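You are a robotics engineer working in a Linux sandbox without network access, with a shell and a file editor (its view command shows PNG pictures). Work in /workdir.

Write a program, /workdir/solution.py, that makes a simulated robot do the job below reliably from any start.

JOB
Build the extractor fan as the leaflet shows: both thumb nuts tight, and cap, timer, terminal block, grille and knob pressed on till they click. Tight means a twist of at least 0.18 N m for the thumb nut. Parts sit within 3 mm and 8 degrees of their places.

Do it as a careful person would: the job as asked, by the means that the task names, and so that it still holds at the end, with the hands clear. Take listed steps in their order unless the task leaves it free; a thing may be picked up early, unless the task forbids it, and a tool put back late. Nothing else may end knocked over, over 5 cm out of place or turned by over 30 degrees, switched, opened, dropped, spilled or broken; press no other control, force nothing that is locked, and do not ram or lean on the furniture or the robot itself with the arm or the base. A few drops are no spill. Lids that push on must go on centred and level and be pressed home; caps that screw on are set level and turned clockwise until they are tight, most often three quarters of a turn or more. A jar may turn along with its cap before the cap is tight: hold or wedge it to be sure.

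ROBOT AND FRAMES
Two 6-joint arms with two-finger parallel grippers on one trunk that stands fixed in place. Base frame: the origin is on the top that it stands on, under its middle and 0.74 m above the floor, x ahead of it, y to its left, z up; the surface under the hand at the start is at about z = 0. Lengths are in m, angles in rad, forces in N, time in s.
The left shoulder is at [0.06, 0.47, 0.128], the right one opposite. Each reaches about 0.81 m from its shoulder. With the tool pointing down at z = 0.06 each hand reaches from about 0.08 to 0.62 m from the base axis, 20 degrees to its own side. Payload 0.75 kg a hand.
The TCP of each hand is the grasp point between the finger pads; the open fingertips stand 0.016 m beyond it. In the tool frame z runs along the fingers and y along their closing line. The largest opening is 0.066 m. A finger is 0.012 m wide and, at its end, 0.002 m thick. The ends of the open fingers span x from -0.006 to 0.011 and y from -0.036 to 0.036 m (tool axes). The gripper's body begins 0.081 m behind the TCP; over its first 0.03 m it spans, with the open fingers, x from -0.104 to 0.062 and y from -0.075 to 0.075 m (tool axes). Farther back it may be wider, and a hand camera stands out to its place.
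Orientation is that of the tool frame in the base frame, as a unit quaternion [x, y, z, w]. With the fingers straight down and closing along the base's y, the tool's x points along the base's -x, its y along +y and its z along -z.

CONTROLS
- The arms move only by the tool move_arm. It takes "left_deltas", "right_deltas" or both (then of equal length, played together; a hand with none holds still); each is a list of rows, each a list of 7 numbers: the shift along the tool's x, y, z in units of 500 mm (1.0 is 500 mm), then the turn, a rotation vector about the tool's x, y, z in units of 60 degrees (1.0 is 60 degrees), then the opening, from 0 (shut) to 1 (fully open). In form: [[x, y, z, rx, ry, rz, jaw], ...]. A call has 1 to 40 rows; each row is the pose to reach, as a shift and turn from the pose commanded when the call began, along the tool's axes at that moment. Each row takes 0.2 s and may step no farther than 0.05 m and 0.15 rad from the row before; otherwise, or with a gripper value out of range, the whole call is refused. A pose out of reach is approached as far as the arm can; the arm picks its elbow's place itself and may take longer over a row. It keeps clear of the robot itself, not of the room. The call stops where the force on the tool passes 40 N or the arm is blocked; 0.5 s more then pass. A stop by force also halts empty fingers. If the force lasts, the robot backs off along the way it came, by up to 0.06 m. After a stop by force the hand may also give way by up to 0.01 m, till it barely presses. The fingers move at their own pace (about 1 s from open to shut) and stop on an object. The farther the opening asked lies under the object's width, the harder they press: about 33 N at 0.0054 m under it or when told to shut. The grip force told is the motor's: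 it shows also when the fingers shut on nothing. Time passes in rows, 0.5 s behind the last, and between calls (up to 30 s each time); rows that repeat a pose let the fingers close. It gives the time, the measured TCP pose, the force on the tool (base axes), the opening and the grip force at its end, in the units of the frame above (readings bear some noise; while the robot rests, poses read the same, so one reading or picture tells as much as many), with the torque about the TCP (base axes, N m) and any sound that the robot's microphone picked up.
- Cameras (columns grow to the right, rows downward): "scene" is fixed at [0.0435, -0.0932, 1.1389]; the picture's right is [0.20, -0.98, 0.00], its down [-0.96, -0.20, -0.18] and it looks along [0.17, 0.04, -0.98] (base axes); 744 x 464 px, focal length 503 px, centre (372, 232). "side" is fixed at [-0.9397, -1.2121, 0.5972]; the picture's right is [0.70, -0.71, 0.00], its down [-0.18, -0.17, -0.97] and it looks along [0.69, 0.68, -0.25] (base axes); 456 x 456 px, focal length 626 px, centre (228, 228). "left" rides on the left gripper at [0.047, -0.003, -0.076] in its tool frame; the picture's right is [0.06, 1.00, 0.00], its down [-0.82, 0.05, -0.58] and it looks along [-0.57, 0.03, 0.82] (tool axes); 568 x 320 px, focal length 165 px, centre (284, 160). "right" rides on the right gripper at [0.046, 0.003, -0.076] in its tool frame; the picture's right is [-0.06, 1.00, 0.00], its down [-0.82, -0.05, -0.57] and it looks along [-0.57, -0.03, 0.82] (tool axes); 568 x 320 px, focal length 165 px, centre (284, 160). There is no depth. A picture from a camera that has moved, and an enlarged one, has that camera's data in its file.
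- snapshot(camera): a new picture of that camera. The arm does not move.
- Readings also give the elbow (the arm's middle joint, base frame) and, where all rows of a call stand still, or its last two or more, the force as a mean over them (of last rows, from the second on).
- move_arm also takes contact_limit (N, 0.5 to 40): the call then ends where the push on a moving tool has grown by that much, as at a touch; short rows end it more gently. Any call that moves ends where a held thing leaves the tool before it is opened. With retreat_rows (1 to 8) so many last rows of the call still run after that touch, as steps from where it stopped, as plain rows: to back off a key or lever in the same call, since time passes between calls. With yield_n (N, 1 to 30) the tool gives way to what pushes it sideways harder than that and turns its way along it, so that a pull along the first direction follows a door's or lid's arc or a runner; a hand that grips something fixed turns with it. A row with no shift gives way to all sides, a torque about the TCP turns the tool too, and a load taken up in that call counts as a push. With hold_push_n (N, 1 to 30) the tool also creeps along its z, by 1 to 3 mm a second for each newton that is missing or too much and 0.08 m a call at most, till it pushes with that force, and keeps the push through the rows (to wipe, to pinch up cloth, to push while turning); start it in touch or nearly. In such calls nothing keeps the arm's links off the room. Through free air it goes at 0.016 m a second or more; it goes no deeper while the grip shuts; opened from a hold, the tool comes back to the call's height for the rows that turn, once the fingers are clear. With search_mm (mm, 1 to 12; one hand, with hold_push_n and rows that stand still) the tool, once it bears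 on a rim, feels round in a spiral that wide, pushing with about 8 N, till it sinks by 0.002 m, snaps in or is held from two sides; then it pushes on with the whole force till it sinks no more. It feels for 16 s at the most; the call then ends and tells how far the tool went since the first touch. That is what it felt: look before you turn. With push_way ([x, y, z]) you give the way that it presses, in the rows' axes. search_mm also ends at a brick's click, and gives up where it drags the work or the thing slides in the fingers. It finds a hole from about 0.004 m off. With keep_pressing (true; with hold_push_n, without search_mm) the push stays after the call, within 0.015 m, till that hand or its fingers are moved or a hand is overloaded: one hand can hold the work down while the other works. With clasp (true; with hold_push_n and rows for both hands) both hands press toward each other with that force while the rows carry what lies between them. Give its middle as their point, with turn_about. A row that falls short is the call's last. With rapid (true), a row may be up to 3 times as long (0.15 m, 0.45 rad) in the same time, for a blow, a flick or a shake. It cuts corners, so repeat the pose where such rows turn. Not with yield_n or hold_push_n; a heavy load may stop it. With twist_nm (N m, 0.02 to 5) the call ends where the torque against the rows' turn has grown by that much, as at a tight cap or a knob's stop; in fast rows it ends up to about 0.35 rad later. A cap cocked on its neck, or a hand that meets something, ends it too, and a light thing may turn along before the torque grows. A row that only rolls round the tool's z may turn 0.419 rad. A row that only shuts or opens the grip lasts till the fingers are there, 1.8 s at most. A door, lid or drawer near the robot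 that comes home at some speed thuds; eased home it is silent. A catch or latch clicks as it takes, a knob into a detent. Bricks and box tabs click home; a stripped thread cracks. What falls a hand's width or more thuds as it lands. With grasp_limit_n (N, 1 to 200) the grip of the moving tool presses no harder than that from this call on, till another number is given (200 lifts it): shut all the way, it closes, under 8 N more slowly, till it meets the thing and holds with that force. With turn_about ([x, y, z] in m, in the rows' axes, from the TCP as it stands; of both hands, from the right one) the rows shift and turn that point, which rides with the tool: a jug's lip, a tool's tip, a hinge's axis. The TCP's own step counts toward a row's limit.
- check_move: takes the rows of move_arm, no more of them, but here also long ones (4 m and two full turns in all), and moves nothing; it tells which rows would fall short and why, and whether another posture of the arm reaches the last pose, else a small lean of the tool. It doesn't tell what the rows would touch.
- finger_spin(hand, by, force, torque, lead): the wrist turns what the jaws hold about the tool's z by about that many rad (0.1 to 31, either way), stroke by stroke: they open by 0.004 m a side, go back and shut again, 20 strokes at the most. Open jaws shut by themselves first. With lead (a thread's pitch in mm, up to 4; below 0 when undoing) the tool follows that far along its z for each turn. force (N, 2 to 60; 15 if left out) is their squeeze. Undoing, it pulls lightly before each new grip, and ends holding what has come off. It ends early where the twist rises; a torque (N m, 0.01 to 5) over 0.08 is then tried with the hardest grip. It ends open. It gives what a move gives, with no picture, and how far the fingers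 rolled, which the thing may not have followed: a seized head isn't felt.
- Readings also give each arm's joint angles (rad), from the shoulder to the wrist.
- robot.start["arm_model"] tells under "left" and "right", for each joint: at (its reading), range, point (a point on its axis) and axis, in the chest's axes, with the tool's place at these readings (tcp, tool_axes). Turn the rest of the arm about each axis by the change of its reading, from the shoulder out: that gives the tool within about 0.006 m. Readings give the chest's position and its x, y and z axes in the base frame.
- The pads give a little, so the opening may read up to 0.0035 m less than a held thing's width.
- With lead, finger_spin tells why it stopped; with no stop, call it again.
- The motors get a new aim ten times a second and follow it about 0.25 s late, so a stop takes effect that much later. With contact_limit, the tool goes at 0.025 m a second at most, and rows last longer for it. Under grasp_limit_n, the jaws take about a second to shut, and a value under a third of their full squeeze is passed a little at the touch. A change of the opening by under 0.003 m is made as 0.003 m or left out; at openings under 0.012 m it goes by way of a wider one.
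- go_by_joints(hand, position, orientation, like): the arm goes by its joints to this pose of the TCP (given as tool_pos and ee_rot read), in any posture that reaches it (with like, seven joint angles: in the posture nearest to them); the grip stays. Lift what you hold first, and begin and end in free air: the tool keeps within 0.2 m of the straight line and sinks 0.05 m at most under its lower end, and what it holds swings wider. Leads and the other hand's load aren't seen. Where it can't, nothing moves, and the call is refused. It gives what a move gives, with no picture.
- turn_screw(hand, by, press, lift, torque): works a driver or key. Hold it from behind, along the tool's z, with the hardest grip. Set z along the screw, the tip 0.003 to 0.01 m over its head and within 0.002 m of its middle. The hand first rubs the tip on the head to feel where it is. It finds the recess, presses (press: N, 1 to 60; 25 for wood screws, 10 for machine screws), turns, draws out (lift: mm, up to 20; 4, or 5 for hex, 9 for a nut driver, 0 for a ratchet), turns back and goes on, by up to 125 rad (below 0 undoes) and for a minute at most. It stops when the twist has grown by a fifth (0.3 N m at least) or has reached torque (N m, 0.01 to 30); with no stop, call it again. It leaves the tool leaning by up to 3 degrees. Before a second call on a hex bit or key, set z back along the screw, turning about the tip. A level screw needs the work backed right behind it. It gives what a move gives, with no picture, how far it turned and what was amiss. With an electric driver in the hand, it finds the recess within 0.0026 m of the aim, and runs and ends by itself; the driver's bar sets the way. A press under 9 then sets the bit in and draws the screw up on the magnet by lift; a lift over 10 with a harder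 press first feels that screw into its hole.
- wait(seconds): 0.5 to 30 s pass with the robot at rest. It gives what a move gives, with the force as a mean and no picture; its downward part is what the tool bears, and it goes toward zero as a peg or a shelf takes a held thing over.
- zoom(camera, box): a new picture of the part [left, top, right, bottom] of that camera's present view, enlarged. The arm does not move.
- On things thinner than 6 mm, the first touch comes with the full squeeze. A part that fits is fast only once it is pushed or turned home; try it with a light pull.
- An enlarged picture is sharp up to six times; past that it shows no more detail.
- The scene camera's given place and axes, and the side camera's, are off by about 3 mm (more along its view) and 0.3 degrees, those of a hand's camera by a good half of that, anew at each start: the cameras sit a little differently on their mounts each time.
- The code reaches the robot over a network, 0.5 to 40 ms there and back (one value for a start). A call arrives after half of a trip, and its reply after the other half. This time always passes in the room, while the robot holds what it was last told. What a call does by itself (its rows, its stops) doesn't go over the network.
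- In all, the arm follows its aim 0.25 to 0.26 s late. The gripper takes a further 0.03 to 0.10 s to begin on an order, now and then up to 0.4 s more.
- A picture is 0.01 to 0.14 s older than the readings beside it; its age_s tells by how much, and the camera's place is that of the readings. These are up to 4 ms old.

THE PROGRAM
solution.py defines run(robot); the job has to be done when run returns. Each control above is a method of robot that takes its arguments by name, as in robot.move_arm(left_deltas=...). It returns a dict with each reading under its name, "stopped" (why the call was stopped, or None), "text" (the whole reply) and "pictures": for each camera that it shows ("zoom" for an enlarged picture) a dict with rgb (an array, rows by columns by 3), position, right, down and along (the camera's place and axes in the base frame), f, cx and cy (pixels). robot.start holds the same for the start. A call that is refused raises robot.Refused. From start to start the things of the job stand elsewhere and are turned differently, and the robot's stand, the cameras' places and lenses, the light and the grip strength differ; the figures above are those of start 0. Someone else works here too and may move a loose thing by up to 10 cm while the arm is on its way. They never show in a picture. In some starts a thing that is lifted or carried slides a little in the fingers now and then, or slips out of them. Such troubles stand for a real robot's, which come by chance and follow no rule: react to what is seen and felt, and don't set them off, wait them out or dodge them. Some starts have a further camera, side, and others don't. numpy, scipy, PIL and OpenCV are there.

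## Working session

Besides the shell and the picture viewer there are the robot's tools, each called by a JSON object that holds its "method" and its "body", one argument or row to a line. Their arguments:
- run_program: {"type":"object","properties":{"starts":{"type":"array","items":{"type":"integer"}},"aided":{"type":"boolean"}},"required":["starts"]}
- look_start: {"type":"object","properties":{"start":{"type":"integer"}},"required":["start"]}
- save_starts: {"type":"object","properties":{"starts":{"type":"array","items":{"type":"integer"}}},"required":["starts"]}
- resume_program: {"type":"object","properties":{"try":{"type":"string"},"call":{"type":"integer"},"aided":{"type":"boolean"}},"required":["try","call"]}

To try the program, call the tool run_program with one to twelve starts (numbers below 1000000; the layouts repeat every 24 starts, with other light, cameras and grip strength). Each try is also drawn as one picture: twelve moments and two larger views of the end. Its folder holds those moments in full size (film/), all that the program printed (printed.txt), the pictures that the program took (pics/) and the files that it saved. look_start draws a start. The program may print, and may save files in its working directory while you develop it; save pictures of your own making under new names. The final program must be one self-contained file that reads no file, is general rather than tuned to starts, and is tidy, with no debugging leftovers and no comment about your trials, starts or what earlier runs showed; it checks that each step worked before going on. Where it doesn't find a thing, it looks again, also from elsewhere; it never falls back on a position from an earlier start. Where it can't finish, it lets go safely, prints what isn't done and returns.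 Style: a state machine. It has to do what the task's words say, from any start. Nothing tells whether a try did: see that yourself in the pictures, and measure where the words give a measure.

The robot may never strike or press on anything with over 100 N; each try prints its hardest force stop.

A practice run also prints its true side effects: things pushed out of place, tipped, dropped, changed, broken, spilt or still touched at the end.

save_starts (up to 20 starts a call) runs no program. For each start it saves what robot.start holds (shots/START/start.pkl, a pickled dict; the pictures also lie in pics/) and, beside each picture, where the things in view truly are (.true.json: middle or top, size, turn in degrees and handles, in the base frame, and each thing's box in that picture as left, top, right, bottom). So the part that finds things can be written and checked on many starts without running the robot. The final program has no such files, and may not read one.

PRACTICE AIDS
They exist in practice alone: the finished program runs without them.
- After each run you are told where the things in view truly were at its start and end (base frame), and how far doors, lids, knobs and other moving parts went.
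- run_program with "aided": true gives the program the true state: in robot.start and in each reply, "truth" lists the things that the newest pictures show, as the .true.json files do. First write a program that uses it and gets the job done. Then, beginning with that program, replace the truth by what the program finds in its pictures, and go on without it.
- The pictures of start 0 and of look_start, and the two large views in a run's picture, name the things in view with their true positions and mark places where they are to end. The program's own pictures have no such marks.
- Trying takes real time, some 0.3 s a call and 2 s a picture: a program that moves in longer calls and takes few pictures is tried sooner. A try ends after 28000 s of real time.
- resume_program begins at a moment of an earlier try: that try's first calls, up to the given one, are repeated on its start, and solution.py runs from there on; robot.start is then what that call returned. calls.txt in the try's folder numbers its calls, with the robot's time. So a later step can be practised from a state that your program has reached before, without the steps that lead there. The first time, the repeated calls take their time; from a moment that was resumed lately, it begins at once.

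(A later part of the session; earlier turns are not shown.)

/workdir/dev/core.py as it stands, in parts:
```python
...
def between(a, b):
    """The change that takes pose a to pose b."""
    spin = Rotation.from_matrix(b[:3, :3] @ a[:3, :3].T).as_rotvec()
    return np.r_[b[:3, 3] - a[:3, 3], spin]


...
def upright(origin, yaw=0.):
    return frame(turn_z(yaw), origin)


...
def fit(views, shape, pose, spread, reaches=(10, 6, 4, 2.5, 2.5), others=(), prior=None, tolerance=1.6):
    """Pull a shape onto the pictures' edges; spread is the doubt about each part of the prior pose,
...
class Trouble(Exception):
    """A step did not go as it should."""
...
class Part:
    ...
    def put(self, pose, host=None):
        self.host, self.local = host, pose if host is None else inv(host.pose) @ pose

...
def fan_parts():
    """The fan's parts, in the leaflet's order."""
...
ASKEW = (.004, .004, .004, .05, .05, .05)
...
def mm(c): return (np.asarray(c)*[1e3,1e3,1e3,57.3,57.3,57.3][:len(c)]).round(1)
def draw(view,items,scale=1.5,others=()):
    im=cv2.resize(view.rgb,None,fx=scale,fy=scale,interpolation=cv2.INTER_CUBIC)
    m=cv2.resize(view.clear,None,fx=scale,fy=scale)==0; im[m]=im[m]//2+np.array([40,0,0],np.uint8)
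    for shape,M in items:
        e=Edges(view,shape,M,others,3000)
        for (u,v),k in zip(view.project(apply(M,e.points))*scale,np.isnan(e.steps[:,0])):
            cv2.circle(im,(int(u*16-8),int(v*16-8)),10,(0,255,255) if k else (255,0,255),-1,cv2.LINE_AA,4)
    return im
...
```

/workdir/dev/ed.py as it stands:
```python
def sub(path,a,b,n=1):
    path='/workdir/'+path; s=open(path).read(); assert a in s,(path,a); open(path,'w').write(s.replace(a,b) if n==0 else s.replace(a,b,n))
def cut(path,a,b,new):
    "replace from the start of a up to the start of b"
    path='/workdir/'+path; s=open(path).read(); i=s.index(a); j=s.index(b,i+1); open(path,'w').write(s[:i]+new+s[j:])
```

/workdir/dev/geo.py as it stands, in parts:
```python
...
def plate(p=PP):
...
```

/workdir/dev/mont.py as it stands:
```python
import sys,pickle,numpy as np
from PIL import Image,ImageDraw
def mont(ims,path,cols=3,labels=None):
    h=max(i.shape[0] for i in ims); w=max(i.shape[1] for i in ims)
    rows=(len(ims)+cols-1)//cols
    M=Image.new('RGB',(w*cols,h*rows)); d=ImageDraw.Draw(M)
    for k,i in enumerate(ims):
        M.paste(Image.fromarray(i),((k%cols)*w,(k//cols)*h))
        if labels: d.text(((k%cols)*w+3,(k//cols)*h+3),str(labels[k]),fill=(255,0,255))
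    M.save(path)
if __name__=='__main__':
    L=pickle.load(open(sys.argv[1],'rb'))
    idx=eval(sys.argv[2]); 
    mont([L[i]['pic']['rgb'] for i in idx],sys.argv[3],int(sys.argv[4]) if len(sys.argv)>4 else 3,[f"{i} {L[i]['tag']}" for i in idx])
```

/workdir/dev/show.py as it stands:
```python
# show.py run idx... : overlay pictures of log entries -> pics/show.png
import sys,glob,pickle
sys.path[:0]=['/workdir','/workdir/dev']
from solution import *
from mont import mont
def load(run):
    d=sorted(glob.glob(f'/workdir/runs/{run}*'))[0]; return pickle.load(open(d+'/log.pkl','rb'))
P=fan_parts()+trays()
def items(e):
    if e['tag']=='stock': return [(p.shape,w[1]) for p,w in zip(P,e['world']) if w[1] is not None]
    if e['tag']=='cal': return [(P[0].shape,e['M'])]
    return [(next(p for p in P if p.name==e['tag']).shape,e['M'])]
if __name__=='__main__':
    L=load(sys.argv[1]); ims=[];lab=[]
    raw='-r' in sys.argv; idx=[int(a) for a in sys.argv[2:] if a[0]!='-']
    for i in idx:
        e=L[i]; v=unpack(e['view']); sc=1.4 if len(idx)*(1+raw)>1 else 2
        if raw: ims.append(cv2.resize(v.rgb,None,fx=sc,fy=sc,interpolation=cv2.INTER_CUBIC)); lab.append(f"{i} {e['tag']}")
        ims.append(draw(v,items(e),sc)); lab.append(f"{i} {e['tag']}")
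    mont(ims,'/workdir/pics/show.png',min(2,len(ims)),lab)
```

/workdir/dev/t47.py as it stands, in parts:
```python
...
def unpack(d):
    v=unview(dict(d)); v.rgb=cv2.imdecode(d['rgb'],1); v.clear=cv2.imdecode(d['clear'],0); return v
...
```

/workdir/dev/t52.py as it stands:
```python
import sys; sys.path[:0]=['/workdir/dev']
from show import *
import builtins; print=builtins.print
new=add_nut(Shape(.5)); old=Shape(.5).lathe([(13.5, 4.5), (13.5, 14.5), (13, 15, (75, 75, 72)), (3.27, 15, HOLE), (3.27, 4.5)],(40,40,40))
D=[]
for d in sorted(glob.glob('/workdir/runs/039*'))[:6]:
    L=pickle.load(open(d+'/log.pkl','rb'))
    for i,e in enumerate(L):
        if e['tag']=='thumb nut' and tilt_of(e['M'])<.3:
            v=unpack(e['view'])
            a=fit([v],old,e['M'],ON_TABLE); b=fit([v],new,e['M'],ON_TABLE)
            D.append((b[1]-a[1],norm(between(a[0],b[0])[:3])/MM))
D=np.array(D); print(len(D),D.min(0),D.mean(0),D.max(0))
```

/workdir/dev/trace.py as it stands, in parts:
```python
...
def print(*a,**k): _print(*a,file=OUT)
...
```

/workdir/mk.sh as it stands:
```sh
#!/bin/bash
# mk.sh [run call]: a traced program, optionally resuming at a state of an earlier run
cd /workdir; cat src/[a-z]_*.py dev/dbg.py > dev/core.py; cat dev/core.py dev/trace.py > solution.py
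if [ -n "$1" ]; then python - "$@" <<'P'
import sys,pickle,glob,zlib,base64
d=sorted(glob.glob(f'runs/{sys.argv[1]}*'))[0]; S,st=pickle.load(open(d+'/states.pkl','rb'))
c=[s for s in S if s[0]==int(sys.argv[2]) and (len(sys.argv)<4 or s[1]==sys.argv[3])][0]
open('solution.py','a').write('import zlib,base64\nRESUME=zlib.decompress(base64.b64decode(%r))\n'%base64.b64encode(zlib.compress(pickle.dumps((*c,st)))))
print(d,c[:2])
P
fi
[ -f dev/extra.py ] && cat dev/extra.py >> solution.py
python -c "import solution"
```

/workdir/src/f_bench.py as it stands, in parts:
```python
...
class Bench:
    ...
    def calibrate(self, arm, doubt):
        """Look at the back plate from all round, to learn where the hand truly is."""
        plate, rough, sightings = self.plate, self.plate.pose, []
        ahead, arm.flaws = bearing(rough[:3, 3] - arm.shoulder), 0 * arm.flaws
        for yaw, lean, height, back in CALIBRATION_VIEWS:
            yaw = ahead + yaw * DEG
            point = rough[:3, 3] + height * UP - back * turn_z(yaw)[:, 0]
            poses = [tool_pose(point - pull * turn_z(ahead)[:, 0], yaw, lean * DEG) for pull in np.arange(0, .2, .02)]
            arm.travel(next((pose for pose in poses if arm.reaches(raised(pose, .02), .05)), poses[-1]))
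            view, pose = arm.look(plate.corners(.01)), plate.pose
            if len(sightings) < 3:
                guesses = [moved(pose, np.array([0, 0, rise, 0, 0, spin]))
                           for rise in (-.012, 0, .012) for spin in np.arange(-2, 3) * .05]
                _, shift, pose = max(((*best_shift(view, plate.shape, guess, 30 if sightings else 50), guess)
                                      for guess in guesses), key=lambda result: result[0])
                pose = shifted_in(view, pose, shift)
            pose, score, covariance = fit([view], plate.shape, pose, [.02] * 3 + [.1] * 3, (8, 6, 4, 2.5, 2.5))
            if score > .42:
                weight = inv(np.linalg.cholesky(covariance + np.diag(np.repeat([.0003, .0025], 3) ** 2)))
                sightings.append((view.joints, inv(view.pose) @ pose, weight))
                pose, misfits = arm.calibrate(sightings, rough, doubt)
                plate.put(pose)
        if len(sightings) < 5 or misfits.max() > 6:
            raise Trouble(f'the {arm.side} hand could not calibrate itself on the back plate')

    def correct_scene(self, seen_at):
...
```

```bash
cd /workdir; python - <<'P'
import sys; sys.path[:0]=['dev']
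from ed import sub
sub('src/f_bench.py',"""        if len(sightings) < 5 or misfits.max() > 6:
            raise Trouble(f'the {arm.side} hand could not calibrate itself on the back plate')
""","""        while len(sightings) >= 5 and misfits.max() > 4:
            del sightings[misfits.argmax()]
            pose, misfits = arm.calibrate(sightings, rough, doubt)
            plate.put(pose)
        if len(sightings) < 5:
            raise Trouble(f'the {arm.side} hand could not calibrate itself on the back plate')
""")
P
./mk.sh; sed -i 's/D.append((b\[1\]-a\[1\],norm(between(a\[0\],b\[0\])\[:3\])\/MM))/D.append((b[1]-a[1],norm(between(a[0],b[0])[:3])\/MM)); D[-1][1]>.15 and print(d[-11:],i,"load" in e,"rec" in e,a[1],b[1],mm(between(a[0],b[0])),mm(between(e["M"],b[0])))/' dev/t52.py; python dev/t52.py; cat dev/t37.py; grep -n "motor" -A12 runs/037_start55/trace.txt | sed -n 20,110p | cut -c1-170
```

```text
039_start64 162 False False 0.03195422410431549 0.040303640194444344 [-1.1  0.4  1.1 -0.  -0.  -0. ] [-2.4  0.2  1.2 -0.  -0.   0. ]
039_start64 167 False True 0.19468649233644475 0.18900325916331687 [ 0.1 -0.1  0.5 -0.  -0.  -0. ] [ 0.1 -0.3  1.1 -0.  -0.  -0. ]
039_start64 196 False False 0.629228734038582 0.6254992702302324 [-0.   0.1 -0.1  0.   0.  -0.1] [ 0.1 -0.1  0.1 -0.  -0.   0.3]
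266 [-0.0415  0.0001] [-0.0072  0.0135] [0.0083 1.6364]
# collect measure_load candidates for all logged views
import sys; sys.path[:0]=['/workdir/dev']
import core, pickle, glob, cv2, re, numpy as np
from core import *
def unpack(d):
    v=unview(dict(d)); v.rgb=cv2.imdecode(d['rgb'],1); v.clear=cv2.imdecode(d['clear'],0); return v
class A: pass
C=[]; _f=core.fit
def f2(*a,**k):
    r=_f(*a,**k); C.append((r[0],r[1],len(Edges(a[0][0],a[1],r[0])))); return r
core.fit=f2; OUT={}
for d in sorted(sum((glob.glob(f'runs/{a}*') for a in sys.argv[2:]),[])):
    L=pickle.load(open(d+'/log.pkl','rb')); P=fan_parts(); n=0; op={}; o=0
    for l in open(d+'/trace.txt'):
        w=l.split()
        if w[:1]==['grip']: o=float(w[1])
        if w[:1]==['load']: op[int(w[1])]=o
    for i,e in enumerate(L):
        if 'load' not in e or i not in op: continue
        p=P[e['i']]; a=A(); a.pose=e['load']; a.opening=op[i]; v=unpack(e['view']); a.look=lambda *x:v
        p.put(e['before'],a); C.clear()
        try: Bench.measure_load(None,a,p)
        except Trouble: pass
        T=a.pose[:3,:3].T; pads=apply(a.pose,PADS)
        f=lambda M:mm(np.r_[T@(apply(M@inv(e['before']),pads)-pads),T@between(e['before'],M)[3:]])
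        OUT[d[5:],i,p.name]=[(s,n,f(M),between(e['before'],M)[2]) for M,s,n in C]
pickle.dump(OUT,open(sys.argv[1],'wb'))
37:    load 30 motor 0.57 (0.59) [-0.4 -0.   0.6  0.1 -0.1 -0. ]
38-    settle 0.9 0.5 1.5 1.6 0.7 [ 0.1 -0.7  0.6 -0.2  0.   0. ]
39-    push 6.6 2 [ 0.3  1.9 -6.9  0.2 -0.1  0.4] [0.5 1.2 3.3] [-0.9, -1.2, 6.8]
40-    push 3.3 2 [ 0.4 -0.8 -0.7 -0.4 -0.3 -0. ] [1.  0.1 2.6] [-1.6, 1.3, 11.5]
41:[93] check motor t=186
42-    see 31 back plate 0.71 [ 0. -0. -0.  0.  0. -0.]
43:    see 32 motor 0.42 0.50 [ 0.3 -1.3  1.2  0.6 -2.2 -0. ]
44:[95] plan motor t=186
45:[95] pick motor t=186
46:    see 33 motor 0.46 0.51 [ 0.9 -1.   0.1 -0.  -0.  -0.8]
47-    settle 0.9 1.0 0.8 [-0.8 -0.1 -1.6  0.  -0.  -0.4]
48-    grip 0.0422 32.4
49:    load 34 motor 0.52 (0.64) [-1.2 -0.9  0.5 -0.   0.  -0. ]
50:[104] mount motor t=198
51:    load 35 motor 0.47 (0.51) [ 0.3  0.  -0.2 -0.2 -0.1  0. ]
52-    see 36 back plate 0.79 [-0.2 -0.1  0.4  0.  -0.   0. ]
53-    see 37 back plate 0.75 [ 0.1  0.   0.1 -0.   0.  -0. ]
54:    load 38 motor 0.52 (0.51) [ 0.2  0.3 -0.2 -0.1 -0.1  0. ]
55-    settle 1.2 0.6 0.5 [ 0.5  0.1 -0.1 -0.  -0.   0.1]
56-    push 5.9 2 [-0.3 -1.3 -5.8 -0.3 -0.3  0. ] [ 0.3 -1.4  3.7] [4.4, -7.2, 8.5]
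57-    push 3.7 2 [ 0.2 -0.9 -0.1 -0.3 -0.2  0. ] [ 0.6 -2.4  3.5] [3.5, -4.6, 14.5]
58:[118] check motor t=215
59-    see 39 back plate 0.68 [-0.   0.1 -0.3  0.   0.  -0.1]
60:    see 40 motor 0.51 0.51 [ 0.  -0.3  0.9 -1.7 -0.3  0. ]
61:[120] plan motor t=215
62:[120] pick motor t=215
63:    see 41 motor 0.49 0.49 [ 0.  -0.3  0.1 -0.  -0.   0.3]
64-    settle 1.6 1.4 1.1 [-0.8 -0.8 -0.3 -0.3 -0.  -0.2]
65-    grip 0.041 33.0
66:    load 42 motor 0.52 (0.62) [-1.  -0.7  1.4 -0.  -0.2 -0. ]
67:[129] mount motor t=227
68:    load 43 motor 0.51 (0.61) [ 0.2 -0.3 -0.2  0.1  0.  -0. ]
69-    see 44 back plate 0.78 [ 0.  -0.   0.1  0.  -0.   0.1]
70-    see 45 back plate 0.74 [ 0.  -0.3 -0.1 -0.   0.  -0. ]
71:    load 46 motor 0.48 (0.66) [-0.5  0.1  0.9  0.1 -0.1 -0. ]
72-    settle 0.8 0.6 1.0 1.1 0.8 [ 0.4  0.8 -0.8  0.2 -0.2  0.3]
73-    push 5.2 2 [-0.4 -0.3 -5.3 -0.1  0.1  0.2] [0.  0.5 3.5] [-2.2, 1.8, 2.4]
74-    push 3.5 2 [ 0.3 -0.6 -0.7 -0.2 -0.  -0.1] [ 0.4 -0.2  2.8] [-3.8, 5.9, 8.1]
75:[145] check motor t=247
76-    see 47 back plate 0.72 [-0.1  0.1 -0.2  0.   0.  -0. ]
77:    see 48 motor 0.45 0.42 [-0.7  1.   3.1  1.4  0.8 -0. ]
78:[147] plan motor t=247
79:[147] pick motor t=247
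80:    see 49 motor 0.45 0.42 [-0.2 -0.1 -0.4 -0.   0.   0.3]
81-    settle 1.0 1.6 0.5 [-0.2 -0.5 -1.   0.  -0.1 -0.2]
82-    grip 0.041 32.7
83:    load 50 motor 0.58 (0.75) [-1.6 -0.3  1.7  0.2 -0.  -0.2]
84:[156] mount motor t=258
85:    load 51 motor 0.50 (0.71) [-0.4 -0.5  0.8 -0.3  0.   0.2]
86-    see 52 back plate 0.77 [-0.1  0.1  0.3  0.  -0.   0. ]
87-    see 53 back plate 0.73 [ 0.1 -0.2 -0.1  0.   0.   0. ]
88:    load 54 motor 0.50 (0.76) [ 1.7  0.6 -2.9 -0.6 18.4  3.1]
89-    settle 1.5 1.0 1.5 1.9 1.2 [ 0.7  1.  -0.6  0.3 -0.   0.2]
90-    push 5.4 2 [-1.1 -1.1 -5.1 -0.1  0.1 -0. ] [-0.4 -0.1  3.9] [-0.6, 0.0, 1.0]
91-    push 3.9 2 [ 0.2 -0.1 -3.8  0.1 -0.1  0. ] [-0.2 -0.1  0.1] [-1.1, 1.0, 8.5]
92:[172] check motor t=278
93-    see 55 back plate 0.75 [-0.4  0.2  0.3 -0.   0.1 -0.1]
94:    see 56 motor 0.87 [ 0.3  0.2  0.3 -1.1 -0.2  0.1]
95:motor: in place
96-[174] survey impeller t=278
97-    stock 57 []
98-[176] inspect impeller t=283
99-    rec 58 impeller 1 [('0.89', 'c0.96', [-0.0, -0.0, 1.0])] [ 1.1 -1.2  0.1]
100-[178] plan impeller t=286
101-[178] pick impeller t=286
102-    see 59 impeller 0.83 [-0.  -0.  -0.1 -0.   0.   0. ]
103-    settle 1.0 0.6 [ 0.6  0.1 -0.3 -0.1 -0.3  0.1]
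104-    grip 0.0243 33.0
105-    load 60 impeller 0.84 (0.84) [-0.1 -0.4  0.2 -0.  -0.  -0. ]
106-[186] mount impeller t=295
107-    load 61 impeller 0.79 (0.79) [ 0.2  0.3 -0.1  0.1  0.1 -0. ]
```

```bash
cd /workdir; sed -n 22,38p runs/037_start55/trace.txt | cut -c1-170; cat > dev/t53.py <<'P'
import sys; sys.path[:0]=['/workdir/dev']
from show import *
import builtins; print=builtins.print
L=load('037_start55'); ims=[];lab=[]
for i in (32,40,48,56):
    e=L[i]; v=unpack(e['view']); P=fan_parts(); p=P[1]; plate=e['world'][0][1]
    others=[(P[0].shape,plate)]
    seat=plate@upright(p.seat)
    a=fit([v],p.shape,seat,ASKEW,others=others)
    b=fit([v],p.shape,seat,(.006,.006,.006,.2,.2,.05),others=others)
    print(i,'%.2f %.2f'%(a[1],b[1]),mm(between(seat,a[0])),mm(between(seat,b[0])),'logged',mm(between(seat,e['M'])))
    ims.append(draw(v,[(p.shape,a[0])],795/v.rgb.shape[1])); lab.append(str(i))
mont(ims[:4],'/workdir/pics/show.png',2,lab[:4])
P
python dev/t53.py
```

```text
    cal [0.8 0.6 0.5 0.9 1.  1.1 1.1 0.8] [-0.  0. -0. -0. -0. -0.]
[64] survey motor t=148
    stock 23 []
[67] inspect motor t=154
    rec 24 motor 1 [('0.86', 'c0.95', [-0.0, -0.0, 1.0])] [-0.7 -1.4  1.6]
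[69] plan motor t=157
[69] pick motor t=157
    see 25 motor 0.82 [ 0.3 -0.3 -1.  -0.1 -0.   0. ]
    settle 0.4 0.4 [-0.1 -0.4  1.4 -0.   0.1  0.1]
    grip 0.0407 33.1
    load 26 motor 0.58 (0.71) [-0.7 -0.3  0.9 -0.1 -0.1  0. ]
[77] mount motor t=167
    load 27 motor 0.65 (0.63) [-2.9  0.3  3.9  0.  -0.   0. ]
    see 28 back plate 0.79 [-0.4 -0.2  0.2  0.   0.   0.1]
    see 29 back plate 0.71 [ 0.  -0.  -0.5  0.   0.  -0. ]
    load 30 motor 0.57 (0.59) [-0.4 -0.   0.6  0.1 -0.1 -0. ]
    settle 0.9 0.5 1.5 1.6 0.7 [ 0.1 -0.7  0.6 -0.2  0.   0. ]
32 0.44 0.38 [ 1.2 -3.1  2.  -5.  -2.2 -0.2] [ 1.3 -3.4  2.6 -6.2 -3.1 -0. ] logged [  1.3  -1.1   3.8  -3.5  -0.8 165.4]
40 0.42 0.42 [ 0.5 -1.2  2.9 -3.1 -1.2  0.3] [ 0.7 -1.5  3.5 -4.1 -1.6  0.1] logged [  0.6  -2.7   4.5  -2.    2.3 135.1]
48 0.39 0.42 [ 0.6 -0.5  1.2 -2.3 -1.9 -0. ] [ 0.6 -0.7  1.7 -2.8 -2.1 -0.7] logged [ -0.3   0.8   5.9   1.6  -1.4 135.4]
56 0.86 0.86 [ 0.1  0.1  0.4 -0.8 -0.2  0.1] [ 0.1  0.   0.4 -0.8 -0.3  0.1] logged [  0.1   0.1   0.4  -0.3   0.7 135.3]
```

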